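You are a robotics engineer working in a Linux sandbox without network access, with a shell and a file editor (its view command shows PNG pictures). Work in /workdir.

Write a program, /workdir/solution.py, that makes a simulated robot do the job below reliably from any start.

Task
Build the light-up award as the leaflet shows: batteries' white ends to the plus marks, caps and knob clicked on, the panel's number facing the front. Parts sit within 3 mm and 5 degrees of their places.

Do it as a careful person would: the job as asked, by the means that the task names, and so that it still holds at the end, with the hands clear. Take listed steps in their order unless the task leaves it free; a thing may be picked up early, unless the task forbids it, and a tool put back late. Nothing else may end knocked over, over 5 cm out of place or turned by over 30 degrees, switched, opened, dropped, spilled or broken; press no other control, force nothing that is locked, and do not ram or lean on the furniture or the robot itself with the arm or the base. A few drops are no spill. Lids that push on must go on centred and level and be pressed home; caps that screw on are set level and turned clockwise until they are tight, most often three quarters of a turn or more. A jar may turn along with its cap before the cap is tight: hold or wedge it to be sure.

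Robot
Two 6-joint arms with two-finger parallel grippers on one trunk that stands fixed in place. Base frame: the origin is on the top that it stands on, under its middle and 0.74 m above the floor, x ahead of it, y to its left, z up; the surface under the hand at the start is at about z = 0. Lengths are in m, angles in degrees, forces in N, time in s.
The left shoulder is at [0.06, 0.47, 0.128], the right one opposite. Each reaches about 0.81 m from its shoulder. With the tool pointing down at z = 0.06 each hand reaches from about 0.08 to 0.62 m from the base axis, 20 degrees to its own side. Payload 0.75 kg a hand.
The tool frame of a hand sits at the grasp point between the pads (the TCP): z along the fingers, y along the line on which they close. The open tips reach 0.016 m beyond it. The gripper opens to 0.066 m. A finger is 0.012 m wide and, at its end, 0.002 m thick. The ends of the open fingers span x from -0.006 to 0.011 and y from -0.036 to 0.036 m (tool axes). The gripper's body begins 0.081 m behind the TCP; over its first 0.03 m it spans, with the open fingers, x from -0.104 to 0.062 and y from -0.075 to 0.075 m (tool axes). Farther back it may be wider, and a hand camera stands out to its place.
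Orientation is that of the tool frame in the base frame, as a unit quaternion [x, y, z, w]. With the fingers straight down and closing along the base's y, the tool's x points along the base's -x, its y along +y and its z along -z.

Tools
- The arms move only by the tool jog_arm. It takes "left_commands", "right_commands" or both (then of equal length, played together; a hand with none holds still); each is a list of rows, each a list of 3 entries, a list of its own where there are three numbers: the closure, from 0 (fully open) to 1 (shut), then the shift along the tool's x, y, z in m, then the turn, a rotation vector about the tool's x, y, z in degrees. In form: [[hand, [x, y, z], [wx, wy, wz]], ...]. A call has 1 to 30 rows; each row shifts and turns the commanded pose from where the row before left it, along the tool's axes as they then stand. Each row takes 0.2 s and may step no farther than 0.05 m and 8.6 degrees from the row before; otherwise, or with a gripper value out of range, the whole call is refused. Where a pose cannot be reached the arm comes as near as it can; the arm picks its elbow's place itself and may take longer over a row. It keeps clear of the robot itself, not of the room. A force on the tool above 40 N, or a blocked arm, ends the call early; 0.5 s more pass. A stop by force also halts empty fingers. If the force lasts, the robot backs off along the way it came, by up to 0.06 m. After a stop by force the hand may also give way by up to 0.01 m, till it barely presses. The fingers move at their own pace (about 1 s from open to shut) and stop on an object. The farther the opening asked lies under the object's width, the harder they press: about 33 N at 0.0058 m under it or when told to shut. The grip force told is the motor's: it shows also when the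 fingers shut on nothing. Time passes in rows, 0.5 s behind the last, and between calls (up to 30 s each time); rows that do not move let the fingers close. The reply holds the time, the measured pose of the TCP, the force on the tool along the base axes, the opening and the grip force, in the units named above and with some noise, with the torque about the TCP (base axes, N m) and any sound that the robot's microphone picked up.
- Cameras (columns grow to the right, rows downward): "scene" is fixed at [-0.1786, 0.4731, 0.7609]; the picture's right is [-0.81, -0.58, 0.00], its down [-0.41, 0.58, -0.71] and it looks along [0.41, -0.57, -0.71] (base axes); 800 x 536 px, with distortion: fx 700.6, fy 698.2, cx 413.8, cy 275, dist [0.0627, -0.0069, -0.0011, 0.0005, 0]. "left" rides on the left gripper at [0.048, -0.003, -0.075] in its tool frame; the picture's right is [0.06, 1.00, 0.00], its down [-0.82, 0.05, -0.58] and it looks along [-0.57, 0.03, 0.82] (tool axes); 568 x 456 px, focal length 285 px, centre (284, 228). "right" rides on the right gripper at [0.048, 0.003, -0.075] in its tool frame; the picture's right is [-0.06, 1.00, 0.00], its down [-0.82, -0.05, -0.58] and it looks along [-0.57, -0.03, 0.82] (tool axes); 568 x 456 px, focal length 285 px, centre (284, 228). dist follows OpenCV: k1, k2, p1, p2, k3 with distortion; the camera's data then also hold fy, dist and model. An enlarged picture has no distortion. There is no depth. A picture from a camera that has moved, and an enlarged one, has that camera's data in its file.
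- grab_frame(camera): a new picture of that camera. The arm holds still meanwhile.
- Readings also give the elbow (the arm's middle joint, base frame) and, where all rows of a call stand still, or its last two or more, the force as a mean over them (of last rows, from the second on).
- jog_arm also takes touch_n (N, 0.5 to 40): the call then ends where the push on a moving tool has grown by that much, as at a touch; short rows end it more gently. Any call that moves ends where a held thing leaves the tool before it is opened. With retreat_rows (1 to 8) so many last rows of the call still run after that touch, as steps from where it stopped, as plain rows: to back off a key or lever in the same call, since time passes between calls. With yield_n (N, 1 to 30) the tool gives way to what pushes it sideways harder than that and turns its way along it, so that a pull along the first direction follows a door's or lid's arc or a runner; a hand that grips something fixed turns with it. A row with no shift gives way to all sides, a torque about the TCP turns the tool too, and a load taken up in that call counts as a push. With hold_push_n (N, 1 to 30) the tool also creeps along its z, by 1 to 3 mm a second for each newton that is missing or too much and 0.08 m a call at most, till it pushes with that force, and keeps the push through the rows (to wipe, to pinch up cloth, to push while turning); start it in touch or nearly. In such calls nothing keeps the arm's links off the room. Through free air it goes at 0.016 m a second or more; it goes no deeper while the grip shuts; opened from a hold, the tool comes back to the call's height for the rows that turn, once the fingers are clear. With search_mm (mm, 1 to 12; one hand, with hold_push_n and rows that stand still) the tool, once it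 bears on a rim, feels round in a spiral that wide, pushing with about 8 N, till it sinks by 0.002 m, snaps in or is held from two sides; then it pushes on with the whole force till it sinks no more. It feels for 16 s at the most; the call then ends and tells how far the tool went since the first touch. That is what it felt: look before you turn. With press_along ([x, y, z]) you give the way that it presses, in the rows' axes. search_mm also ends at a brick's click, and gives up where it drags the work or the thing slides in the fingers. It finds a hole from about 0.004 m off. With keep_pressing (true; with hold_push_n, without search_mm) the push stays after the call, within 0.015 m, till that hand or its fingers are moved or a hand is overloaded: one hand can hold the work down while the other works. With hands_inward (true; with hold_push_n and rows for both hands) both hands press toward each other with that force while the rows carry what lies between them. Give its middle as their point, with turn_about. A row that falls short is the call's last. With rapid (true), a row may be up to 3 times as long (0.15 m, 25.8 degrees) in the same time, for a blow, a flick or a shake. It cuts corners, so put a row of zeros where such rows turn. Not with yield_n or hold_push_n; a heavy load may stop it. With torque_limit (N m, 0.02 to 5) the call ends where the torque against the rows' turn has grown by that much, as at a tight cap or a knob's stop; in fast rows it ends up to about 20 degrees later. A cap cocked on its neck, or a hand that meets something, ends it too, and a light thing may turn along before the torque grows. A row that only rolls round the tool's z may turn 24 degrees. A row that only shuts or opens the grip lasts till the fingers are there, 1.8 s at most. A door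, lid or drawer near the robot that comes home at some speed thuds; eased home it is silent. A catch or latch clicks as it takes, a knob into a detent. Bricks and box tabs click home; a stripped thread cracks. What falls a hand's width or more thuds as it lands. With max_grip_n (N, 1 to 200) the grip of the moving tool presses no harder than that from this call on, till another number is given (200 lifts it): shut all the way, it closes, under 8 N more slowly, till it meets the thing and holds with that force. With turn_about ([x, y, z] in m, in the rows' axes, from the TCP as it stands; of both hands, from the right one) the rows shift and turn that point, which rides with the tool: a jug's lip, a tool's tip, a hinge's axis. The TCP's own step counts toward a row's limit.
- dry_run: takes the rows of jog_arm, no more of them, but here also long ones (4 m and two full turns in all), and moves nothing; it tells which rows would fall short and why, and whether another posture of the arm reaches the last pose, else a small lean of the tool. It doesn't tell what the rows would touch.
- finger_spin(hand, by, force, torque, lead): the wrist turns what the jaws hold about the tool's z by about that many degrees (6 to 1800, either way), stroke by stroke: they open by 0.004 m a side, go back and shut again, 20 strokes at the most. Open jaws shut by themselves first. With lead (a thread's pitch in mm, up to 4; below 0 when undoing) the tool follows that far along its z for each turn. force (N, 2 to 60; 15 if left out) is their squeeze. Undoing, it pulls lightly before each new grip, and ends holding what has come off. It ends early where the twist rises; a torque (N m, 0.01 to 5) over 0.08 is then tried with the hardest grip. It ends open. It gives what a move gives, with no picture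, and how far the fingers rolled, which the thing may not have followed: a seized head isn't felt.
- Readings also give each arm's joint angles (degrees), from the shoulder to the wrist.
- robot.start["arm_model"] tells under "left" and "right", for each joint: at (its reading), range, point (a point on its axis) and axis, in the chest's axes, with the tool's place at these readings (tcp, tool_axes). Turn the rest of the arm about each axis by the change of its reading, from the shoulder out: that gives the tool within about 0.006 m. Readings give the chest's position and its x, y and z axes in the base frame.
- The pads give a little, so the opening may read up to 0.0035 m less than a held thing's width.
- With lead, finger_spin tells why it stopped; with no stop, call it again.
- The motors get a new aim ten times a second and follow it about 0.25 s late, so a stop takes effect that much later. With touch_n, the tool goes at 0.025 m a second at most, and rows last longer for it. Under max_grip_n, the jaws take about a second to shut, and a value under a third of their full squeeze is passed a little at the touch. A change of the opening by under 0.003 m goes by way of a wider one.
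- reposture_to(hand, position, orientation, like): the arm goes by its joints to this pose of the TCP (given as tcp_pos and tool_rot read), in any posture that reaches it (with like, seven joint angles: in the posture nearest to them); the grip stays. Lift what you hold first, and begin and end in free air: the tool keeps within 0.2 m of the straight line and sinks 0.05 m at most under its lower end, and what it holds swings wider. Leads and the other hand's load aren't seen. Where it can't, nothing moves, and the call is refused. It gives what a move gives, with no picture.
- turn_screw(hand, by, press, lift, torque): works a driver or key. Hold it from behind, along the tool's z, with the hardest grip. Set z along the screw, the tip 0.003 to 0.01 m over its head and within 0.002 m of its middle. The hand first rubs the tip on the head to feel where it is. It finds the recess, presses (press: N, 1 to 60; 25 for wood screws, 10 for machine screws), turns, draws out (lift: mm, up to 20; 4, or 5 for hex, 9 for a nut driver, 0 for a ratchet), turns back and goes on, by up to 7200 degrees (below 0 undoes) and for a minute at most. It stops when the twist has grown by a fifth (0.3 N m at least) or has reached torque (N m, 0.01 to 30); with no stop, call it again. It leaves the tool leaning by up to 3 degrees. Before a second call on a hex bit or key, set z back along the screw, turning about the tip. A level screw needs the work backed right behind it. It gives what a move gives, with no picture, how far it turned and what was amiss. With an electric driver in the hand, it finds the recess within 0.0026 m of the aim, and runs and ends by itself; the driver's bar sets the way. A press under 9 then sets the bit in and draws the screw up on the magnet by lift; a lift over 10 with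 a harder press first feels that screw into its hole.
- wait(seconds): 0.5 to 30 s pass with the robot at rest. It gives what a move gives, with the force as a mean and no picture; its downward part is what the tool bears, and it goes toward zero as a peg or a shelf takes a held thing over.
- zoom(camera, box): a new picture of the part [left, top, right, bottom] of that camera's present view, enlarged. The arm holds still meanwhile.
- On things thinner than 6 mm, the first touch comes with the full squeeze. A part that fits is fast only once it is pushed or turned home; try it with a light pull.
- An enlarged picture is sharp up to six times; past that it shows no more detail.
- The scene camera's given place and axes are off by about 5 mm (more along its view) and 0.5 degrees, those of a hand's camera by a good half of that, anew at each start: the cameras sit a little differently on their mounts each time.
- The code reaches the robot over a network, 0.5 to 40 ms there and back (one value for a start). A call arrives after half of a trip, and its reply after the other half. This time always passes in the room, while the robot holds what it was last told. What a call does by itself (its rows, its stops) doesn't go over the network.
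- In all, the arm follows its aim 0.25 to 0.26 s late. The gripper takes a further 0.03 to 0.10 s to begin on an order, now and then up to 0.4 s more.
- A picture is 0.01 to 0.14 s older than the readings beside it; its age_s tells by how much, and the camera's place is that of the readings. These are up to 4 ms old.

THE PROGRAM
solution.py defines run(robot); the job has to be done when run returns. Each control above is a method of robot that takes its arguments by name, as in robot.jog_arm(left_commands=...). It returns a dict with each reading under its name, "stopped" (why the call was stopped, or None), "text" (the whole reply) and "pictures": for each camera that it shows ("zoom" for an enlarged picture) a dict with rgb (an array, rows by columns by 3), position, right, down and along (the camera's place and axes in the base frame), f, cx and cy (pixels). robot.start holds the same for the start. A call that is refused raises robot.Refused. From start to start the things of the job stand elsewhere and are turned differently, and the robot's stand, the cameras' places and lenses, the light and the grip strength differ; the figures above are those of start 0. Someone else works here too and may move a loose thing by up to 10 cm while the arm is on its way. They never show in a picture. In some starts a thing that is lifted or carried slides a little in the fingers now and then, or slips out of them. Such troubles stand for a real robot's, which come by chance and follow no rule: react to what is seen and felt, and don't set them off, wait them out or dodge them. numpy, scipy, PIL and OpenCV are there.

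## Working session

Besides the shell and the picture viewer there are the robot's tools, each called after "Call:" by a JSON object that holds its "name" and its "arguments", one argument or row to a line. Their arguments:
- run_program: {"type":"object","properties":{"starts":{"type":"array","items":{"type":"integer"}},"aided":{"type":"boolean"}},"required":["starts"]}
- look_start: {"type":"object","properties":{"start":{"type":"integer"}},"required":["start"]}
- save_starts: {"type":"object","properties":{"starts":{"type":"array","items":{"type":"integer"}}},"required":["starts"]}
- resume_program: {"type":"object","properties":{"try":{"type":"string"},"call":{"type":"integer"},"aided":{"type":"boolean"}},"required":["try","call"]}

Start 0 reads:
time: 0.0
left_tcp_pos: [0.3594, 0.2154, 0.2336]
left_tool_rot: [0.0, 1.0, 0.003, -0.004]
left_force: [0.9, -0.4, 0.1]
left_ft_torque: [0.04, 0.06, 0.0]
left_width: 0.0661
left_gripper_force: 0.0
left_joint angles: [40.4, 6.9, 0.0, 80.3, 0.0, 93.4, 40.4]
left_elbow: [0.133, 0.4081, 0.419]
right_tcp_pos: [0.28, -0.0766, 0.2835]
right_tool_rot: [0.0, 1.0, -0.005, -0.003]
right_force: [0.3, -0.7, 0.0]
right_ft_torque: [-0.02, -0.01, -0.01]
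right_width: 0.0661
right_gripper_force: 0.0
right_joint angles: [60.8, 22.7, 0.0, 47.6, 0.0, 110.4, 60.8]
right_elbow: [0.1431, -0.3211, 0.3819]
chest position: [-0.0001, -0.0002, 0.128]
chest axes: [[1.0, 0.0, 0.0], [0.0, 1.0, 0.0], [0.0, 0.0, 1.0]]
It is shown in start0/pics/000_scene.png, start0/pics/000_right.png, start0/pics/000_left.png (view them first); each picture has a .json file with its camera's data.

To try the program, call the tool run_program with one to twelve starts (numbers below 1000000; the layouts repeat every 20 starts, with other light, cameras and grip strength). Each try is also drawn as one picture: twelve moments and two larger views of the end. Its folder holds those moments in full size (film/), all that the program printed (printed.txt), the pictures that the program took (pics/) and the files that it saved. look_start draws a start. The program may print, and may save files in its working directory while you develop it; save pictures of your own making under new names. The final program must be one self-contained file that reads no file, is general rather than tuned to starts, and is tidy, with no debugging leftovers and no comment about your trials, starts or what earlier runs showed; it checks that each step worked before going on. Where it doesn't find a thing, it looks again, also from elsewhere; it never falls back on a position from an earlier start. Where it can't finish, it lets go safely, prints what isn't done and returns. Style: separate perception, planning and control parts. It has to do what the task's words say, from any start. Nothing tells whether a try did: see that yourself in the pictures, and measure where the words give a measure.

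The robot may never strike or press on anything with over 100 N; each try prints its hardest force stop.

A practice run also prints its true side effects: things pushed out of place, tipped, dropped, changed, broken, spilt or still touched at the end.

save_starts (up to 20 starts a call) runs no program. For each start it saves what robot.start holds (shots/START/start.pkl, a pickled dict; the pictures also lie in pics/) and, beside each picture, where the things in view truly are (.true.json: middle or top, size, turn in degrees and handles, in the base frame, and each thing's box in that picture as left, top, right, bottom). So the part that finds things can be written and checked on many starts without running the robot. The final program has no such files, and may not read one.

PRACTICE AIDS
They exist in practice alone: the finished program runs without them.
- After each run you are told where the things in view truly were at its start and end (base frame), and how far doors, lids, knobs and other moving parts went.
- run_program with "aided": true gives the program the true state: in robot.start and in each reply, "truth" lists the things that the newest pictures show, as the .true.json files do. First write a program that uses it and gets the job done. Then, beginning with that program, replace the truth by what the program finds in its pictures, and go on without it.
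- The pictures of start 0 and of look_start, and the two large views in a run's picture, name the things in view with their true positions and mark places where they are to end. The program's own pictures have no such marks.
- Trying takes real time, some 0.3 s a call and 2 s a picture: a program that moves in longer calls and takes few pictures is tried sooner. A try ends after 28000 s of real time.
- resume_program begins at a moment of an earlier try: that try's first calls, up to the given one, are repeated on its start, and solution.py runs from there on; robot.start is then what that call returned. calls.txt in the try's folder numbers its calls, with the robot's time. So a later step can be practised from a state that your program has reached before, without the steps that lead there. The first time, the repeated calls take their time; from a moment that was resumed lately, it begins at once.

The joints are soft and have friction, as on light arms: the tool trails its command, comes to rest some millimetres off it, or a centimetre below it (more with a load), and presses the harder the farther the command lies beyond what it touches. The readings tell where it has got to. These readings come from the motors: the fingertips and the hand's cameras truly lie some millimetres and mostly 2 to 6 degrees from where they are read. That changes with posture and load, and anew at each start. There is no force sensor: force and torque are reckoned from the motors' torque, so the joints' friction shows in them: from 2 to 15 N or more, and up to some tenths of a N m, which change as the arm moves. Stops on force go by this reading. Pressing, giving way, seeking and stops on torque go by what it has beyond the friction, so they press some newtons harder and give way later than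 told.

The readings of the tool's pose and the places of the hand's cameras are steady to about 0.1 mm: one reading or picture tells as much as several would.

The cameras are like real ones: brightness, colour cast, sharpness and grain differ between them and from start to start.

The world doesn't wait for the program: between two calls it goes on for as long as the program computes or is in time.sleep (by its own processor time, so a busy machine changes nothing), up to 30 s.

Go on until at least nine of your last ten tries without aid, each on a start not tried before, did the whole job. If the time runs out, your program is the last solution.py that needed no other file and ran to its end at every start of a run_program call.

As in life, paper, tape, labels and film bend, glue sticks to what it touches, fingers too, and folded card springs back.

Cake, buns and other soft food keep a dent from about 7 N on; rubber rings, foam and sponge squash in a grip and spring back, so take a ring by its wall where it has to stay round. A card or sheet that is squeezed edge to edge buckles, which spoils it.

```bash
cd /workdir; ls -laR . | head -50; cat start0/pics/*.json; nproc; free -g; python3 -V; pip list 2>/dev/null | head -50
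```

```text
.:
total 16
drwxr-xr-x  4 agent agent 4096 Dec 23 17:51 .
drwxr-xr-x 22 root  root  4096 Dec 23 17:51 ..
drwxr-xr-x  2 agent agent 4096 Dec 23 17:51 pics
drwxr-xr-x  3 agent agent 4096 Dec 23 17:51 start0

./pics:
total 8
drwxr-xr-x 2 agent agent 4096 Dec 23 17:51 .
drwxr-xr-x 4 agent agent 4096 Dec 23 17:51 ..

./start0:
total 12
drwxr-xr-x 3 agent agent 4096 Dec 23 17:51 .
drwxr-xr-x 4 agent agent 4096 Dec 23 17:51 ..
drwxr-xr-x 2 agent agent 4096 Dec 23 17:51 pics

./start0/pics:
total 1284
drwxr-xr-x 2 agent agent   4096 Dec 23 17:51 .
drwxr-xr-x 3 agent agent   4096 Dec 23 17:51 ..
-rw-r--r-- 1 agent agent    196 Jan  1  1970 000_left.json
-rw-r--r-- 1 agent agent 320100 Jan  1  1970 000_left.png
-rw-r--r-- 1 agent agent    201 Jan  1  1970 000_right.json
-rw-r--r-- 1 agent agent 407739 Jan  1  1970 000_right.png
-rw-r--r-- 1 agent agent    279 Jan  1  1970 000_scene.json
-rw-r--r-- 1 agent agent 557074 Jan  1  1970 000_scene.png
{"position": [0.3117, 0.2111, 0.309], "right": [-0.0602, 0.9982, 0.0079], "down": [0.8214, 0.045, 0.5687], "along": [0.5673, 0.0407, -0.8226], "f": 285.0, "cx": 284.0, "cy": 228.0, "age_s": 0.046}{"position": [0.2324, -0.0732, 0.3584], "right": [0.0596, 0.9982, -0.0106], "down": [0.8203, -0.0429, 0.5703], "along": [0.5688, -0.0426, -0.8214], "f": 285.0, "cx": 284.0, "cy": 228.0, "age_s": 0.027}{"position": [-0.1786, 0.4731, 0.7609], "right": [-0.8119, -0.5838, 0.0], "down": [-0.4137, 0.5753, -0.7056], "along": [0.4119, -0.5729, -0.7086], "f": 700.6, "cx": 413.8, "cy": 275.0, "fy": 698.2, "dist": [0.0627, -0.0069, -0.0011, 0.0005, 0], "model": "radial", "age_s": 0.035}2
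               total        used        free      shared  buff/cache   available
Mem:               3           0           3           0           0           3
Swap:              0           0           0
Python 3.13.15
```

View /workdir/start0/pics/000_scene.png

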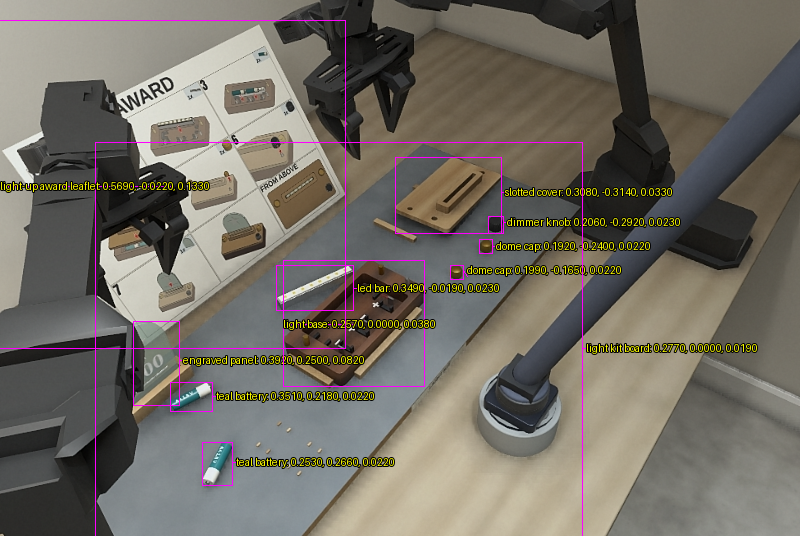

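View /workdir/start0/pics/000_right.png

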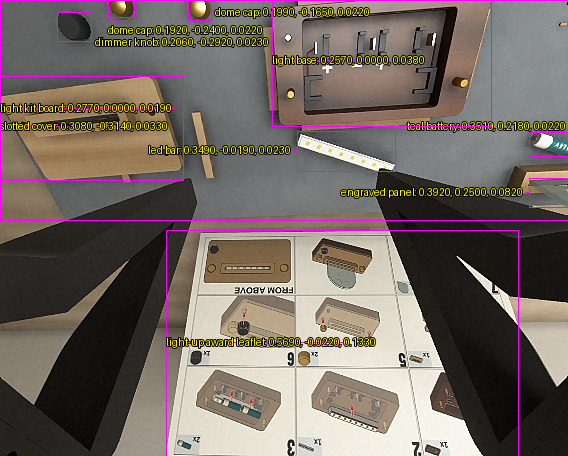

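View /workdir/start0/pics/000_left.png

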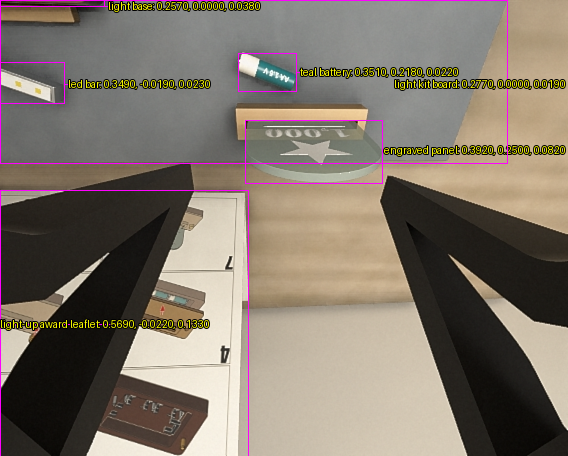

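Call:
{"name": "save_starts", "arguments": {
  "starts": [0,1,2,3,4,5,6,7,8,9,10,11,12,13,14,15,16,17,18,19]
}}

```text
shots/0: start.pkl, pics/000_scene.true.json, pics/000_right.true.json, pics/000_left.true.json
shots/1: start.pkl, pics/000_scene.true.json, pics/000_right.true.json, pics/000_left.true.json
shots/2: start.pkl, pics/000_scene.true.json, pics/000_right.true.json, pics/000_left.true.json
shots/3: start.pkl, pics/000_scene.true.json, pics/000_right.true.json, pics/000_left.true.json
shots/4: start.pkl, pics/000_scene.true.json, pics/000_right.true.json, pics/000_left.true.json
shots/5: start.pkl, pics/000_scene.true.json, pics/000_right.true.json, pics/000_left.true.json
shots/6: start.pkl, pics/000_scene.true.json, pics/000_right.true.json, pics/000_left.true.json
shots/7: start.pkl, pics/000_scene.true.json, pics/000_right.true.json, pics/000_left.true.json
shots/8: start.pkl, pics/000_scene.true.json, pics/000_right.true.json, pics/000_left.true.json
shots/9: start.pkl, pics/000_scene.true.json, pics/000_right.true.json, pics/000_left.true.json
shots/10: start.pkl, pics/000_scene.true.json, pics/000_right.true.json, pics/000_left.true.json
shots/11: start.pkl, pics/000_scene.true.json, pics/000_right.true.json, pics/000_left.true.json
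shots/12: start.pkl, pics/000_scene.true.json, pics/000_right.true.json, pics/000_left.true.json
shots/13: start.pkl, pics/000_scene.true.json, pics/000_right.true.json, pics/000_left.true.json
shots/14: start.pkl, pics/000_scene.true.json, pics/000_right.true.json, pics/000_left.true.json
shots/15: start.pkl, pics/000_scene.true.json, pics/000_right.true.json, pics/000_left.true.json
shots/16: start.pkl, pics/000_scene.true.json, pics/000_right.true.json, pics/000_left.true.json
shots/17: start.pkl, pics/000_scene.true.json, pics/000_right.true.json, pics/000_left.true.json
shots/18: start.pkl, pics/000_scene.true.json, pics/000_right.true.json, pics/000_left.true.json
shots/19: start.pkl, pics/000_scene.true.json, pics/000_right.true.json, pics/000_left.true.json
```

```bash
cd /workdir; ls -R shots | head -40; cat shots/0/pics/*scene*.true.json; python3 -c "
import pickle
d=pickle.load(open('shots/0/start.pkl','rb'))
for k,v in d.items():
    if k!='pictures': print(k,v)
for k,v in d['pictures'].items(): print(k,{a:(b if a!='rgb' else b.shape) for a,b in v.items()})
"; python3 -c "
import numpy,scipy,cv2,PIL;print(numpy.__version__,scipy.__version__,cv2.__version__,PIL.__version__)"; python3 -c "import matplotlib"; python3 -c "import torch"; which gcc g++ cc
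```

```text
shots:
0
1
10
11
12
13
14
15
16
17
18
19
2
3
4
5
6
7
8
9

shots/0:
pics
start.pkl

shots/0/pics:
000_left.json
000_left.png
000_left.true.json
000_right.json
000_right.png
000_right.true.json
000_scene.json
000_scene.png
000_scene.true.json

shots/1:
pics
start.pkl
{"time_s": 0.0, "things": [{"name": "led bar", "centre": [0.349, -0.019, 0.023], "size": [0.12, 0.014, 0.016], "yaw": -111.0, "tilt": 0, "foot_top_z": [0.015, 0.031], "box": [276, 265, 353, 310]}, {"name": "slotted cover", "centre": [0.308, -0.314, 0.033], "size": [0.19, 0.102, 0.022], "yaw": 93.0, "tilt": 4, "foot_top_z": [0.015, 0.052], "box": [395, 157, 501, 233]}, {"name": "engraved panel", "centre": [0.392, 0.25, 0.082], "size": [0.1, 0.006, 0.134], "yaw": -90.0, "tilt": 0, "foot_top_z": [0.015, 0.149], "box": [133, 321, 179, 405]}, {"name": "teal battery", "centre": [0.351, 0.218, 0.022], "size": [0.05, 0.014, 0.014], "yaw": -109.0, "tilt": 0, "foot_top_z": [0.015, 0.029], "box": [170, 382, 212, 411]}, {"name": "teal battery", "centre": [0.253, 0.266, 0.022], "size": [0.05, 0.014, 0.014], "yaw": 111.0, "tilt": 0, "foot_top_z": [0.015, 0.029], "box": [202, 442, 232, 485]}, {"name": "dome cap", "centre": [0.199, -0.165, 0.022], "size": [0.019, 0.018, 0.014], "yaw": 152.0, "tilt": 0, "foot_top_z": [0.015, 0.029], "box": [450, 265, 463, 279]}, {"name": "dome cap", "centre": [0.192, -0.24, 0.022], "size": [0.019, 0.018, 0.014], "yaw": -90.0, "tilt": 0, "foot_top_z": [0.015, 0.029], "box": [479, 239, 492, 253]}, {"name": "dimmer knob", "centre": [0.206, -0.292, 0.023], "size": [0.023, 0.022, 0.016], "yaw": -56.0, "tilt": 0, "foot_top_z": [0.015, 0.032], "box": [488, 216, 503, 233]}, {"name": "light base", "centre": [0.257, 0.0, 0.038], "size": [0.19, 0.102, 0.045], "yaw": -90.0, "tilt": 0, "foot_top_z":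 [0.015, 0.06], "box": [283, 260, 424, 386]}, {"name": "light kit board", "centre": [0.277, 0.0, 0.019], "size": [0.84, 0.32, 0.037], "yaw": -90.0, "tilt": 0, "foot_top_z": [0.0, 0.037], "box": [95, 142, 582, 554]}, {"name": "light-up award leaflet", "centre": [0.569, -0.022, 0.133], "size": [0.42, 0.193, 0.265], "yaw": -92.0, "tilt": 0, "foot_top_z": [0.0, 0.265], "box": [-1, 20, 345, 347]}]}stopped None
text time: 0.0
left_tcp_pos: [0.3594, 0.2154, 0.2336]
left_tool_rot: [0.0, 1.0, 0.003, -0.004]
left_force: [0.9, -0.4, 0.1]
left_ft_torque: [0.04, 0.06, 0.0]
left_width: 0.0661
left_gripper_force: 0.0
left_joint angles: [40.4, 6.9, 0.0, 80.3, 0.0, 93.4, 40.4]
left_elbow: [0.133, 0.4081, 0.419]
right_tcp_pos: [0.28, -0.0766, 0.2835]
right_tool_rot: [0.0, 1.0, -0.005, -0.003]
right_force: [0.3, -0.7, 0.0]
right_ft_torque: [-0.02, -0.01, -0.01]
right_width: 0.0661
right_gripper_force: 0.0
right_joint angles: [60.8, 22.7, 0.0, 47.6, 0.0, 110.4, 60.8]
right_elbow: [0.1431, -0.3211, 0.3819]
chest position: [-0.0001, -0.0002, 0.128]
chest axes: [[1.0, 0.0, 0.0], [0.0, 1.0, 0.0], [0.0, 0.0, 1.0]]
time 0.0
left_tcp_pos [0.3594, 0.2154, 0.2336]
left_tool_rot [0.0, 1.0, 0.003, -0.004]
left_force [0.9, -0.4, 0.1]
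left_ft_torque [0.04, 0.06, 0.0]
left_width 0.0661
left_gripper_force 0.0
left_joint angles [40.4, 6.9, 0.0, 80.3, 0.0, 93.4, 40.4]
left_elbow [0.133, 0.4081, 0.419]
right_tcp_pos [0.28, -0.0766, 0.2835]
right_tool_rot [0.0, 1.0, -0.005, -0.003]
right_force [0.3, -0.7, 0.0]
right_ft_torque [-0.02, -0.01, -0.01]
right_width 0.0661
right_gripper_force 0.0
right_joint angles [60.8, 22.7, 0.0, 47.6, 0.0, 110.4, 60.8]
right_elbow [0.1431, -0.3211, 0.3819]
chest position [-0.0001, -0.0002, 0.128]
chest axes [[1.0, 0.0, 0.0], [0.0, 1.0, 0.0], [0.0, 0.0, 1.0]]
arm_model {'left': {'at': [40.42, 6.92, 0.0, 80.3, -0.04, 93.38, 40.39], 'range': [[-175.0, 175.0], [-104.0, 70.0], [0.0, 0.0], [2.0, 178.0], [-175.0, 175.0], [-105.0, 126.0], [-175.0, 175.0]], 'point': [[0.06, 0.47, -0.048], [0.06, 0.47, 0.0], [0.06, 0.47, 0.0], [0.1325, 0.4082, 0.2907], [0.2846, 0.2787, 0.3004], [0.3607, 0.214, 0.3052], [0.3599, 0.2147, 0.2005]], 'axis': [[0.0, 0.0, -1.0], [0.6483, 0.7614, 0.0], [0.0, 0.0, 0.0], [0.6483, 0.7614, 0.0], [-0.7605, 0.6476, -0.0485], [0.6483, 0.7614, 0.0008], [0.0075, -0.0074, 0.9999]], 'slides': [False, False, False, False, False, False, False], 'tcp': [0.3593, 0.2154, 0.1055], 'tool_axes': [[-1.0, -0.0004, 0.0067], [-0.0004, 1.0, 0.0074], [-0.0067, 0.0074, -1.0]]}, 'right': {'at': [60.81, 22.67, 0.0, 47.59, -0.02, 110.41, 60.75], 'range': [[-175.0, 175.0], [-104.0, 70.0], [0.0, 0.0], [2.0, 178.0], [-175.0, 175.0], [-105.0, 126.0], [-175.0, 175.0]], 'point': [[0.06, -0.47, -0.048], [0.06, -0.47, 0.0], [0.06, -0.47, 0.0], [0.1432, -0.3211, 0.2539], [0.235, -0.1568, 0.3215], [0.2809, -0.0746, 0.3552], [0.2803, -0.0757, 0.2505]], 'axis': [[0.0, 0.0, 1.0], [-0.873, 0.4877, 0.0], [0.0, 0.0, 0.0], [-0.873, 0.4877, 0.0], [0.459, 0.8217, 0.3378], [-0.873, 0.4878, -0.0003], [-0.0054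, -0.0104, -0.9999]], 'slides': [False, False, False, False, False, False, False], 'tcp': [0.2799, -0.0767, 0.1555], 'tool_axes': [[-1.0, -0.0002, 0.0046], [-0.0002, 0.9999, -0.0104], [-0.0046, -0.0104, -0.9999]]}}
scene {'position': array([-0.1786,  0.4731,  0.7609]), 'right': array([-0.8119, -0.5838,  0.    ]), 'down': array([-0.4137,  0.5753, -0.7056]), 'along': array([ 0.4119, -0.5729, -0.7086]), 'f': 700.6, 'cx': 413.8, 'cy': 275.0, 'fy': 698.2, 'dist': array([ 0.0627, -0.0069, -0.0011,  0.0005,  0.    ]), 'model': 'radial', 'age_s': 0.035, 'rgb': (536, 800, 3)}
right {'position': array([ 0.2324, -0.0732,  0.3584]), 'right': array([ 0.0596,  0.9982, -0.0106]), 'down': array([ 0.8203, -0.0429,  0.5703]), 'along': array([ 0.5688, -0.0426, -0.8214]), 'f': 285.0, 'cx': 284.0, 'cy': 228.0, 'age_s': 0.027, 'rgb': (456, 568, 3)}
left {'position': array([0.3117, 0.2111, 0.309 ]), 'right': array([-0.0602,  0.9982,  0.0079]), 'down': array([0.8214, 0.045 , 0.5687]), 'along': array([ 0.5673,  0.0407, -0.8226]), 'f': 285.0, 'cx': 284.0, 'cy': 228.0, 'age_s': 0.046, 'rgb': (456, 568, 3)}
2.3.5 1.16.1 4.12.0 12.3.0Traceback (most recent call last):
  File "<string>", line 1, in <module>
    import matplotlib
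ModuleNotFoundError: No module named 'matplotlib'
Traceback (most recent call last):
  File "<string>", line 1, in <module>
    import torch
ModuleNotFoundError: No module named 'torch'
which: no gcc in (/usr/local/sbin:/usr/local/bin:/usr/sbin:/usr/bin:/sbin:/bin)
which: no g++ in (/usr/local/sbin:/usr/local/bin:/usr/sbin:/usr/bin:/sbin:/bin)
which: no cc in (/usr/local/sbin:/usr/local/bin:/usr/sbin:/usr/bin:/sbin:/bin)
```

```bash
cd /workdir; python3 -c "
import json,glob
for s in range(20):
    t=json.load(open(f'shots/{s}/pics/000_scene.true.json'))['things']
    print('--',s)
    for x in t: print('  ',x['name'].ljust(24),x['centre'],x['size'],x['yaw'],x['tilt'],x['foot_top_z'])
" | head -260
python3 -c "
import cv2,numpy as np
ims=[cv2.imread(f'/workdir/shots/{s}/pics/000_scene.png') for s in range(20)]
for k in range(0,20,4):
    cv2.imwrite(f'/workdir/m{k}.png',np.vstack([np.hstack(ims[k:k+2]),np.hstack(ims[k+2:k+4])]))
"
```

```text
-- 0
   led bar                  [0.349, -0.019, 0.023] [0.12, 0.014, 0.016] -111.0 0 [0.015, 0.031]
   slotted cover            [0.308, -0.314, 0.033] [0.19, 0.102, 0.022] 93.0 4 [0.015, 0.052]
   engraved panel           [0.392, 0.25, 0.082] [0.1, 0.006, 0.134] -90.0 0 [0.015, 0.149]
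   teal battery             [0.351, 0.218, 0.022] [0.05, 0.014, 0.014] -109.0 0 [0.015, 0.029]
   teal battery             [0.253, 0.266, 0.022] [0.05, 0.014, 0.014] 111.0 0 [0.015, 0.029]
   dome cap                 [0.199, -0.165, 0.022] [0.019, 0.018, 0.014] 152.0 0 [0.015, 0.029]
   dome cap                 [0.192, -0.24, 0.022] [0.019, 0.018, 0.014] -90.0 0 [0.015, 0.029]
   dimmer knob              [0.206, -0.292, 0.023] [0.023, 0.022, 0.016] -56.0 0 [0.015, 0.032]
   light base               [0.257, 0.0, 0.038] [0.19, 0.102, 0.045] -90.0 0 [0.015, 0.06]
   light kit board          [0.277, 0.0, 0.019] [0.84, 0.32, 0.037] -90.0 0 [0.0, 0.037]
   light-up award leaflet   [0.569, -0.022, 0.133] [0.42, 0.193, 0.265] -92.0 0 [0.0, 0.265]
-- 1
   led bar                  [0.284, 0.208, 0.023] [0.12, 0.014, 0.016] -130.0 0 [0.015, 0.031]
   slotted cover            [0.433, -0.433, 0.032] [0.19, 0.102, 0.022] -142.0 4 [0.014, 0.05]
   engraved panel           [0.492, 0.15, 0.082] [0.1, 0.006, 0.134] -90.0 0 [0.015, 0.149]
   teal battery             [0.185, 0.113, 0.007] [0.05, 0.014, 0.014] -52.0 124 [-0.003, 0.017]
   teal battery             [0.18, -0.191, 0.007] [0.05, 0.014, 0.014] 64.0 118 [-0.002, 0.017]
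   dome cap                 [0.278, -0.276, 0.022] [0.019, 0.018, 0.014] 111.0 0 [0.015, 0.029]
   dome cap                 [0.292, -0.34, 0.022] [0.019, 0.018, 0.014] -90.0 0 [0.015, 0.029]
   dimmer knob              [0.292, -0.41, 0.023] [0.023, 0.022, 0.016] -90.0 0 [0.015, 0.032]
   light base               [0.357, -0.1, 0.038] [0.19, 0.102, 0.045] -90.0 0 [0.015, 0.06]
   light kit board          [0.377, -0.1, 0.019] [0.84, 0.32, 0.037] -90.0 0 [0.0, 0.037]
   light-up award leaflet   [0.664, -0.113, 0.133] [0.42, 0.193, 0.265] -90.0 0 [0.0, 0.265]
-- 2
   led bar                  [0.298, 0.159, 0.023] [0.12, 0.014, 0.016] -42.0 0 [0.015, 0.031]
   slotted cover            [0.329, -0.319, 0.033] [0.19, 0.102, 0.022] -147.0 4 [0.015, 0.051]
   engraved panel           [0.392, 0.25, 0.082] [0.1, 0.006, 0.134] -90.0 0 [0.015, 0.149]
   teal battery             [0.405, 0.126, 0.022] [0.05, 0.014, 0.014] 28.0 0 [0.015, 0.029]
   teal battery             [0.145, -0.113, 0.022] [0.05, 0.014, 0.014] 164.0 0 [0.015, 0.029]
   dome cap                 [0.192, -0.18, 0.022] [0.019, 0.018, 0.014] -90.0 0 [0.015, 0.029]
   dome cap                 [0.191, -0.256, 0.022] [0.019, 0.018, 0.014] 91.0 0 [0.015, 0.029]
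   dimmer knob              [0.192, -0.31, 0.023] [0.023, 0.022, 0.016] -90.0 0 [0.015, 0.032]
   light base               [0.257, 0.0, 0.038] [0.19, 0.102, 0.045] -90.0 0 [0.015, 0.06]
   light kit board          [0.277, 0.0, 0.019] [0.84, 0.32, 0.037] -90.0 0 [0.0, 0.037]
   light-up award leaflet   [0.558, 0.019, 0.133] [0.42, 0.193, 0.265] -91.0 0 [0.0, 0.265]
-- 3
   led bar                  [0.365, 0.065, 0.023] [0.12, 0.014, 0.016] 83.0 0 [0.015, 0.031]
   slotted cover            [0.338, -0.319, 0.033] [0.19, 0.102, 0.022] 30.0 4 [0.015, 0.051]
   engraved panel           [0.392, 0.25, 0.082] [0.1, 0.006, 0.134] -90.0 0 [0.015, 0.149]
   teal battery             [0.134, -0.048, 0.022] [0.05, 0.014, 0.014] -6.0 0 [0.015, 0.029]
   teal battery             [0.175, 0.259, 0.022] [0.05, 0.014, 0.014] 68.0 0 [0.015, 0.029]
   dome cap                 [0.174, -0.09, 0.022] [0.019, 0.018, 0.014] 68.0 0 [0.015, 0.029]
   dome cap                 [0.192, -0.24, 0.022] [0.019, 0.018, 0.014] -90.0 0 [0.015, 0.029]
   dimmer knob              [0.192, -0.31, 0.023] [0.023, 0.022, 0.016] -90.0 0 [0.015, 0.032]
   light base               [0.257, 0.0, 0.038] [0.19, 0.102, 0.045] -90.0 0 [0.015, 0.06]
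   light kit board          [0.277, 0.0, 0.019] [0.84, 0.32, 0.037] -90.0 0 [0.0, 0.037]
   light-up award leaflet   [0.558, 0.0, 0.133] [0.42, 0.193, 0.265] -90.0 0 [0.0, 0.265]
-- 4
   led bar                  [0.346, -0.079, 0.023] [0.12, 0.014, 0.016] 82.0 0 [0.015, 0.031]
   slotted cover            [0.352, -0.323, 0.033] [0.19, 0.102, 0.022] 73.0 4 [0.015, 0.051]
   engraved panel           [0.392, 0.25, 0.082] [0.1, 0.006, 0.134] -90.0 0 [0.015, 0.149]
   teal battery             [0.473, 0.279, 0.007] [0.05, 0.014, 0.014] -70.0 0 [0.0, 0.014]
   teal battery             [0.365, 0.091, 0.022] [0.05, 0.014, 0.014] 161.0 0 [0.015, 0.029]
   dome cap                 [0.191, -0.141, 0.022] [0.019, 0.018, 0.014] -69.0 0 [0.015, 0.029]
   dome cap                 [0.201, -0.228, 0.022] [0.019, 0.018, 0.014] 51.0 0 [0.015, 0.029]
   dimmer knob              [0.192, -0.31, 0.023] [0.023, 0.022, 0.016] -90.0 0 [0.015, 0.032]
   light base               [0.257, 0.0, 0.038] [0.19, 0.102, 0.045] -90.0 0 [0.015, 0.06]
   light kit board          [0.277, 0.0, 0.019] [0.84, 0.32, 0.037] -90.0 0 [0.0, 0.037]
   light-up award leaflet   [0.563, -0.048, 0.133] [0.42, 0.193, 0.265] -92.0 0 [0.0, 0.265]
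-- 5
   led bar                  [0.188, 0.309, 0.023] [0.12, 0.014, 0.016] 6.0 0 [0.015, 0.031]
   slotted cover            [0.368, -0.271, 0.034] [0.19, 0.102, 0.022] 57.0 0 [0.023, 0.045]
   engraved panel           [0.392, 0.25, 0.082] [0.1, 0.006, 0.134] -90.0 0 [0.015, 0.149]
   teal battery             [0.212, -0.131, 0.022] [0.05, 0.014, 0.014] 162.0 0 [0.015, 0.029]
   teal battery             [0.182, 0.112, 0.022] [0.05, 0.014, 0.014] 98.0 0 [0.015, 0.029]
   dome cap                 [0.192, -0.18, 0.022] [0.019, 0.018, 0.014] -90.0 0 [0.015, 0.029]
   dome cap                 [0.204, -0.226, 0.022] [0.019, 0.018, 0.014] -99.0 0 [0.015, 0.029]
   dimmer knob              [0.208, -0.263, 0.023] [0.023, 0.022, 0.016] 81.0 0 [0.015, 0.032]
-- 6
   led bar                  [0.574, 0.209, 0.007] [0.12, 0.014, 0.016] 77.0 90 [0.0, 0.014]
   slotted cover            [0.432, -0.386, 0.034] [0.19, 0.102, 0.022] 139.0 0 [0.023, 0.045]
   engraved panel           [0.492, 0.15, 0.082] [0.1, 0.006, 0.134] -90.0 0 [0.015, 0.149]
   teal battery             [0.263, -0.087, 0.022] [0.05, 0.014, 0.014] 162.0 0 [0.015, 0.029]
   teal battery             [0.397, 0.174, 0.022] [0.05, 0.014, 0.014] -139.0 0 [0.015, 0.029]
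   dome cap                 [0.277, -0.164, 0.022] [0.019, 0.018, 0.014] 89.0 0 [0.015, 0.029]
   dome cap                 [0.292, -0.34, 0.022] [0.019, 0.018, 0.014] -90.0 0 [0.015, 0.029]
   dimmer knob              [0.292, -0.41, 0.023] [0.023, 0.022, 0.016] -90.0 0 [0.015, 0.032]
   light base               [0.357, -0.1, 0.038] [0.19, 0.102, 0.045] -90.0 0 [0.015, 0.06]
   light kit board          [0.377, -0.1, 0.019] [0.84, 0.32, 0.037] -90.0 0 [0.0, 0.037]
   light-up award leaflet   [0.661, -0.088, 0.133] [0.42, 0.193, 0.265] -92.0 0 [0.0, 0.265]
-- 7
   led bar                  [0.343, 0.172, 0.023] [0.12, 0.014, 0.016] -96.0 0 [0.015, 0.031]
   slotted cover            [0.31, -0.226, 0.034] [0.19, 0.102, 0.022] 89.0 0 [0.023, 0.045]
   engraved panel           [0.392, 0.25, 0.082] [0.1, 0.006, 0.134] -90.0 0 [0.015, 0.149]
   teal battery             [0.227, 0.291, 0.022] [0.05, 0.014, 0.014] 49.0 0 [0.015, 0.029]
   teal battery             [0.426, 0.131, 0.022] [0.05, 0.014, 0.014] -132.0 0 [0.015, 0.029]
   dome cap                 [0.193, -0.207, 0.022] [0.019, 0.018, 0.014] 104.0 0 [0.015, 0.029]
   dome cap                 [0.192, -0.24, 0.022] [0.019, 0.018, 0.014] -90.0 0 [0.015, 0.029]
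   dimmer knob              [0.192, -0.31, 0.023] [0.023, 0.022, 0.016] -90.0 0 [0.015, 0.032]
   light base               [0.257, 0.0, 0.038] [0.19, 0.102, 0.045] -90.0 0 [0.015, 0.06]
   light kit board          [0.277, 0.0, 0.019] [0.84, 0.32, 0.037] -90.0 0 [0.0, 0.037]
   light-up award leaflet   [0.577, 0.018, 0.133] [0.42, 0.193, 0.265] -92.0 0 [0.0, 0.265]
-- 8
   led bar                  [0.184, 0.238, 0.007] [0.12, 0.014, 0.016] 67.0 90 [0.0, 0.014]
   slotted cover            [0.428, -0.315, 0.033] [0.19, 0.102, 0.022] -127.0 4 [0.015, 0.052]
   engraved panel           [0.492, 0.25, 0.082] [0.1, 0.006, 0.134] -90.0 0 [0.015, 0.149]
   teal battery             [0.535, 0.143, 0.022] [0.05, 0.014, 0.014] 11.0 0 [0.015, 0.029]
   teal battery             [0.231, 0.136, 0.022] [0.05, 0.014, 0.014] -164.0 0 [0.015, 0.029]
   dome cap                 [0.279, -0.098, 0.022] [0.019, 0.018, 0.014] -100.0 0 [0.015, 0.029]
   dome cap                 [0.292, -0.24, 0.022] [0.019, 0.018, 0.014] -90.0 0 [0.015, 0.029]
   dimmer knob              [0.292, -0.31, 0.023] [0.023, 0.022, 0.016] -90.0 0 [0.015, 0.032]
   light base               [0.357, 0.0, 0.038] [0.19, 0.102, 0.045] -90.0 0 [0.015, 0.06]
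   light kit board          [0.377, 0.0, 0.019] [0.84, 0.32, 0.037] -90.0 0 [0.0, 0.037]
   light-up award leaflet   [0.675, 0.038, 0.133] [0.42, 0.193, 0.265] -91.0 0 [0.0, 0.265]
-- 9
   led bar                  [0.427, 0.41, 0.023] [0.12, 0.014, 0.016] 48.0 0 [0.015, 0.031]
   slotted cover            [0.451, -0.119, 0.034] [0.19, 0.102, 0.022] 94.0 0 [0.023, 0.045]
   engraved panel           [0.492, 0.35, 0.082] [0.1, 0.006, 0.134] -90.0 0 [0.015, 0.149]
   teal battery             [0.22, 0.246, 0.022] [0.05, 0.014, 0.014] -14.0 0 [0.015, 0.029]
   teal battery             [0.155, 0.274, 0.007] [0.05, 0.014, 0.014] -73.0 151 [-0.002, 0.017]
   dome cap                 [0.285, -0.034, 0.022] [0.019, 0.018, 0.014] -119.0 0 [0.015, 0.029]
   dome cap                 [0.304, -0.085, 0.022] [0.019, 0.018, 0.014] 82.0 0 [0.015, 0.029]
   dimmer knob              [0.304, -0.22, 0.023] [0.023, 0.022, 0.016] 149.0 0 [0.015, 0.032]
   light base               [0.357, 0.1, 0.038] [0.19, 0.102, 0.045] -90.0 0 [0.015, 0.06]
   light kit board          [0.377, 0.1, 0.019] [0.84, 0.32, 0.037] -90.0 0 [0.0, 0.037]
   light-up award leaflet   [0.656, 0.094, 0.133] [0.42, 0.193, 0.265] -91.0 0 [0.0, 0.265]
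-- 10
   led bar                  [0.422, 0.203, 0.023] [0.12, 0.014, 0.016] 113.0 0 [0.015, 0.031]
   slotted cover            [0.465, -0.316, 0.034] [0.19, 0.102, 0.022] -91.0 0 [0.023, 0.045]
   engraved panel           [0.492, 0.15, 0.082] [0.1, 0.006, 0.134] -90.0 0 [0.015, 0.149]
   teal battery             [0.476, 0.029, 0.022] [0.05, 0.014, 0.014] 24.0 0 [0.015, 0.029]
   teal battery             [0.254, -0.141, 0.022] [0.05, 0.014, 0.014] -68.0 0 [0.015, 0.029]
   dome cap                 [0.279, -0.278, 0.022] [0.019, 0.018, 0.014] -172.0 0 [0.015, 0.029]
   dome cap                 [0.292, -0.34, 0.022] [0.019, 0.018, 0.014] -90.0 0 [0.015, 0.029]
   dimmer knob              [0.292, -0.41, 0.023] [0.023, 0.022, 0.016] -90.0 0 [0.015, 0.032]
   light base               [0.357, -0.1, 0.038] [0.19, 0.102, 0.045] -90.0 0 [0.015, 0.06]
   light kit board          [0.377, -0.1, 0.019] [0.84, 0.32, 0.037] -90.0 0 [0.0, 0.037]
   light-up award leaflet   [0.66, -0.09, 0.133] [0.42, 0.193, 0.265] -89.0 0 [0.0, 0.265]
-- 11
   led bar                  [0.234, 0.174, 0.023] [0.12, 0.014, 0.016] -46.0 0 [0.015, 0.031]
   slotted cover            [0.379, -0.443, 0.031] [0.19, 0.102, 0.022] 84.0 4 [0.014, 0.049]
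   engraved panel           [0.492, 0.15, 0.082] [0.1, 0.006, 0.134] -90.0 0 [0.015, 0.149]
   teal battery             [0.517, -0.048, 0.022] [0.05, 0.014, 0.014] -40.0 0 [0.015, 0.029]
   teal battery             [0.489, 0.02, 0.022] [0.05, 0.014, 0.014] 5.0 0 [0.015, 0.029]
   dome cap                 [0.273, -0.202, 0.022] [0.019, 0.018, 0.014] -74.0 0 [0.015, 0.029]
   dome cap                 [0.284, -0.249, 0.022] [0.019, 0.018, 0.014] -62.0 0 [0.015, 0.029]
   dimmer knob              [0.284, -0.365, 0.023] [0.023, 0.022, 0.016] 70.0 0 [0.015, 0.032]
   light base               [0.357, -0.1, 0.038] [0.19, 0.102, 0.045] -90.0 0 [0.015, 0.06]
   light kit board          [0.377, -0.1, 0.019] [0.84, 0.32, 0.037] -90.0 0 [0.0, 0.037]
   light-up award leaflet   [0.667, -0.054, 0.133] [0.42, 0.193, 0.265] -87.0 0 [0.0, 0.265]
-- 12
   led bar                  [0.143, 0.256, 0.007] [0.12, 0.014, 0.016] -96.0 90 [0.0, 0.014]
   slotted cover            [0.39, -0.235, 0.032] [0.19, 0.102, 0.022] 53.0 4 [0.014, 0.05]
   engraved panel           [0.442, 0.35, 0.082] [0.1, 0.006, 0.134] -90.0 0 [0.015, 0.149]
   teal battery             [0.432, 0.122, 0.022] [0.05, 0.014, 0.014] -21.0 0 [0.015, 0.029]
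   teal battery             [0.396, 0.061, 0.022] [0.05, 0.014, 0.014] -149.0 0 [0.015, 0.029]
   dome cap                 [0.242, -0.08, 0.022] [0.019, 0.018, 0.014] -90.0 0 [0.015, 0.029]
   dome cap                 [0.242, -0.14, 0.022] [0.019, 0.018, 0.014] -90.0 0 [0.015, 0.029]
   dimmer knob              [0.23, -0.229, 0.023] [0.023, 0.022, 0.016] 6.0 0 [0.015, 0.032]
   light base               [0.307, 0.1, 0.038] [0.19, 0.102, 0.045] -90.0 0 [0.015, 0.06]
   light kit board          [0.327, 0.1, 0.019] [0.84, 0.32, 0.037] -90.0 0 [0.0, 0.037]
   light-up award leaflet   [0.617, 0.068, 0.133] [0.42, 0.193, 0.265] -90.0 0 [0.0, 0.265]
-- 13
   led bar                  [0.311, 0.394, 0.023] [0.12, 0.014, 0.016] -130.0 0 [0.015, 0.031]
   slotted cover            [0.335, -0.15, 0.033] [0.19, 0.102, 0.022] -79.0 6 [0.015, 0.052]
   engraved panel           [0.442, 0.35, 0.082] [0.1, 0.006, 0.134] -90.0 0 [0.015, 0.149]
   teal battery             [0.345, 0.273, 0.022] [0.05, 0.014, 0.014] 72.0 0 [0.015, 0.029]
   teal battery             [0.168, 0.201, 0.022] [0.05, 0.014, 0.014] -139.0 0 [0.015, 0.029]
   dome cap                 [0.228, -0.065, 0.022] [0.019, 0.018, 0.014] -124.0 0 [0.015, 0.029]
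   dome cap                 [0.242, -0.14, 0.022] [0.019, 0.018, 0.014] -90.0 0 [0.015, 0.029]
   dimmer knob              [0.228, -0.219, 0.023] [0.023, 0.022, 0.016] -148.0 0 [0.015, 0.032]
-- 14
   led bar                  [0.408, 0.196, 0.023] [0.12, 0.014, 0.016] -103.0 0 [0.015, 0.031]
   slotted cover            [0.42, -0.326, 0.032] [0.19, 0.102, 0.022] 12.0 5 [0.015, 0.048]
   engraved panel           [0.492, 0.15, 0.082] [0.1, 0.006, 0.134] -90.0 0 [0.015, 0.149]
   teal battery             [0.464, 0.031, 0.022] [0.05, 0.014, 0.014] -142.0 0 [0.015, 0.029]
   teal battery             [0.509, -0.138, 0.022] [0.05, 0.014, 0.014] -89.0 0 [0.015, 0.029]
   dome cap                 [0.282, -0.234, 0.022] [0.019, 0.018, 0.014] -54.0 0 [0.015, 0.029]
   dome cap                 [0.292, -0.34, 0.022] [0.019, 0.018, 0.014] -90.0 0 [0.015, 0.029]
   dimmer knob              [0.292, -0.41, 0.023] [0.023, 0.022, 0.016] -90.0 0 [0.015, 0.032]
   light base               [0.357, -0.1, 0.038] [0.19, 0.102, 0.045] -90.0 0 [0.015, 0.06]
   light kit board          [0.377, -0.1, 0.019] [0.84, 0.32, 0.037] -90.0 0 [0.0, 0.037]
   light-up award leaflet   [0.659, -0.129, 0.133] [0.42, 0.193, 0.265] -89.0 0 [0.0, 0.265]
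-- 15
   led bar                  [0.355, 0.099, 0.023] [0.12, 0.014, 0.016] 108.0 0 [0.015, 0.031]
   slotted cover            [0.333, -0.173, 0.033] [0.19, 0.102, 0.022] 170.0 6 [0.015, 0.051]
   engraved panel           [0.392, 0.25, 0.082] [0.1, 0.006, 0.134] -90.0 0 [0.015, 0.149]
   teal battery             [0.436, 0.15, 0.022] [0.05, 0.014, 0.014] -76.0 0 [0.015, 0.029]
   teal battery             [0.261, 0.232, 0.022] [0.05, 0.014, 0.014] -132.0 0 [0.015, 0.029]
   dome cap                 [0.196, -0.209, 0.022] [0.019, 0.018, 0.014] -141.0 0 [0.015, 0.029]
   dome cap                 [0.197, -0.257, 0.022] [0.019, 0.018, 0.014] 81.0 0 [0.015, 0.029]
   dimmer knob              [0.202, -0.321, 0.023] [0.023, 0.022, 0.016] 96.0 0 [0.015, 0.032]
   light base               [0.257, 0.0, 0.038] [0.19, 0.102, 0.045] -90.0 0 [0.015, 0.06]
   light kit board          [0.277, 0.0, 0.019] [0.84, 0.32, 0.037] -90.0 0 [0.0, 0.037]
   light-up award leaflet   [0.573, 0.081, 0.133] [0.42, 0.193, 0.265] -92.0 0 [0.0, 0.265]
-- 16
   led bar                  [0.446, -0.083, 0.023] [0.12, 0.014, 0.016] -103.0 0 [0.015, 0.031]
   slotted cover            [0.378, -0.44, 0.032] [0.19, 0.102, 0.022] -106.0 4 [0.013, 0.05]
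   engraved panel           [0.442, 0.15, 0.082] [0.1, 0.006, 0.134] -90.0 0 [0.015, 0.149]
   teal battery             [0.366, 0.233, 0.022] [0.05, 0.014, 0.014] 176.0 0 [0.015, 0.029]
   teal battery             [0.405, -0.193, 0.022] [0.05, 0.014, 0.014] 0.0 0 [0.015, 0.029]
   dome cap                 [0.233, -0.216, 0.022] [0.019, 0.018, 0.014] -92.0 0 [0.015, 0.029]
   dome cap                 [0.23, -0.35, 0.022] [0.019, 0.018, 0.014] -166.0 0 [0.015, 0.029]
   dimmer knob              [0.242, -0.41, 0.023] [0.023, 0.022, 0.016] -90.0 0 [0.015, 0.032]
   light base               [0.307, -0.1, 0.038] [0.19, 0.102, 0.045] -90.0 0 [0.015, 0.06]
   light kit board          [0.327, -0.1, 0.019] [0.84, 0.32, 0.037] -90.0 0 [0.0, 0.037]
   light-up award leaflet   [0.622, -0.081, 0.133] [0.42, 0.193, 0.265] -91.0 0 [0.0, 0.265]
-- 17
   led bar                  [0.426, 0.295, 0.023] [0.12, 0.014, 0.016] 82.0 0 [0.015, 0.031]
   slotted cover            [0.307, -0.208, 0.034] [0.19, 0.102, 0.022] 87.0 0 [0.023, 0.045]
   engraved panel           [0.392, 0.25, 0.082] [0.1, 0.006, 0.134] -90.0 0 [0.015, 0.149]
   teal battery             [0.434, 0.188, 0.022] [0.05, 0.014, 0.014] -172.0 0 [0.015, 0.029]
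   teal battery             [0.403, 0.01, 0.022] [0.05, 0.014, 0.014] -37.0 0 [0.015, 0.029]
   dome cap                 [0.2, -0.131, 0.022] [0.019, 0.018, 0.014] 84.0 0 [0.015, 0.029]
   dome cap                 [0.192, -0.24, 0.022] [0.019, 0.018, 0.014] -90.0 0 [0.015, 0.029]
   dimmer knob              [0.192, -0.31, 0.023] [0.023, 0.022, 0.016] -90.0 0 [0.015, 0.032]
   light base               [0.257, 0.0, 0.038] [0.19, 0.102, 0.045] -90.0 0 [0.015, 0.06]
   light kit board          [0.277, 0.0, 0.019] [0.84, 0.32, 0.037] -90.0 0 [0.0, 0.037]
   light-up award leaflet   [0.572, 0.0, 0.133] [0.42, 0.193, 0.265] -90.0 0 [0.0, 0.265]
-- 18
   led bar                  [0.504, -0.104, 0.023] [0.12, 0.014, 0.016] -54.0 0 [0.015, 0.031]
   slotted cover            [0.432, -0.345, 0.034] [0.19, 0.102, 0.022] -90.0 0 [0.023, 0.045]
   engraved panel           [0.492, 0.15, 0.082] [0.1, 0.006, 0.134] -90.0 0 [0.015, 0.149]
   teal battery             [0.518, 0.05, 0.022] [0.05, 0.014, 0.014] -151.0 0 [0.015, 0.029]
   teal battery             [0.364, 0.217, 0.022] [0.05, 0.014, 0.014] 122.0 0 [0.015, 0.029]
   dome cap                 [0.311, -0.25, 0.022] [0.019, 0.018, 0.014] 93.0 0 [0.015, 0.029]
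   dome cap                 [0.292, -0.34, 0.022] [0.019, 0.018, 0.014] -90.0 0 [0.015, 0.029]
   dimmer knob              [0.293, -0.383, 0.023] [0.023, 0.022, 0.016] 40.0 0 [0.015, 0.032]
   light base               [0.357, -0.1, 0.038] [0.19, 0.102, 0.045] -90.0 0 [0.015, 0.06]
   light kit board          [0.377, -0.1, 0.019] [0.84, 0.32, 0.037] -90.0 0 [0.0, 0.037]
   light-up award leaflet   [0.672, -0.077, 0.133] [0.42, 0.193, 0.265] -89.0 0 [0.0, 0.265]
-- 19
   led bar                  [0.364, -0.024, 0.023] [0.12, 0.014, 0.016] -56.0 0 [0.015, 0.031]
   slotted cover            [0.334, -0.344, 0.031] [0.19, 0.102, 0.022] -178.0 5 [0.015, 0.046]
   engraved panel           [0.392, 0.25, 0.082] [0.1, 0.006, 0.134] -90.0 0 [0.015, 0.149]
   teal battery             [0.174, -0.089, 0.022] [0.05, 0.014, 0.014] -78.0 0 [0.015, 0.029]
   teal battery             [0.162, 0.163, 0.022] [0.05, 0.014, 0.014] 41.0 0 [0.015, 0.029]
   dome cap                 [0.189, -0.159, 0.022] [0.019, 0.018, 0.014] -81.0 0 [0.015, 0.029]
   dome cap                 [0.178, -0.209, 0.022] [0.019, 0.018, 0.014] 75.0 0 [0.015, 0.029]
   dimmer knob              [0.183, -0.287, 0.023] [0.023, 0.022, 0.016] -147.0 0 [0.015, 0.032]
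   light base               [0.257, 0.0, 0.038] [0.19, 0.102, 0.045] -90.0 0 [0.015, 0.06]
   light kit board          [0.277, 0.0, 0.019] [0.84, 0.32, 0.037] -90.0 0 [0.0, 0.037]
   light-up award leaflet   [0.571, 0.038, 0.133] [0.42, 0.193, 0.265] -90.0 0 [0.0, 0.265]
```

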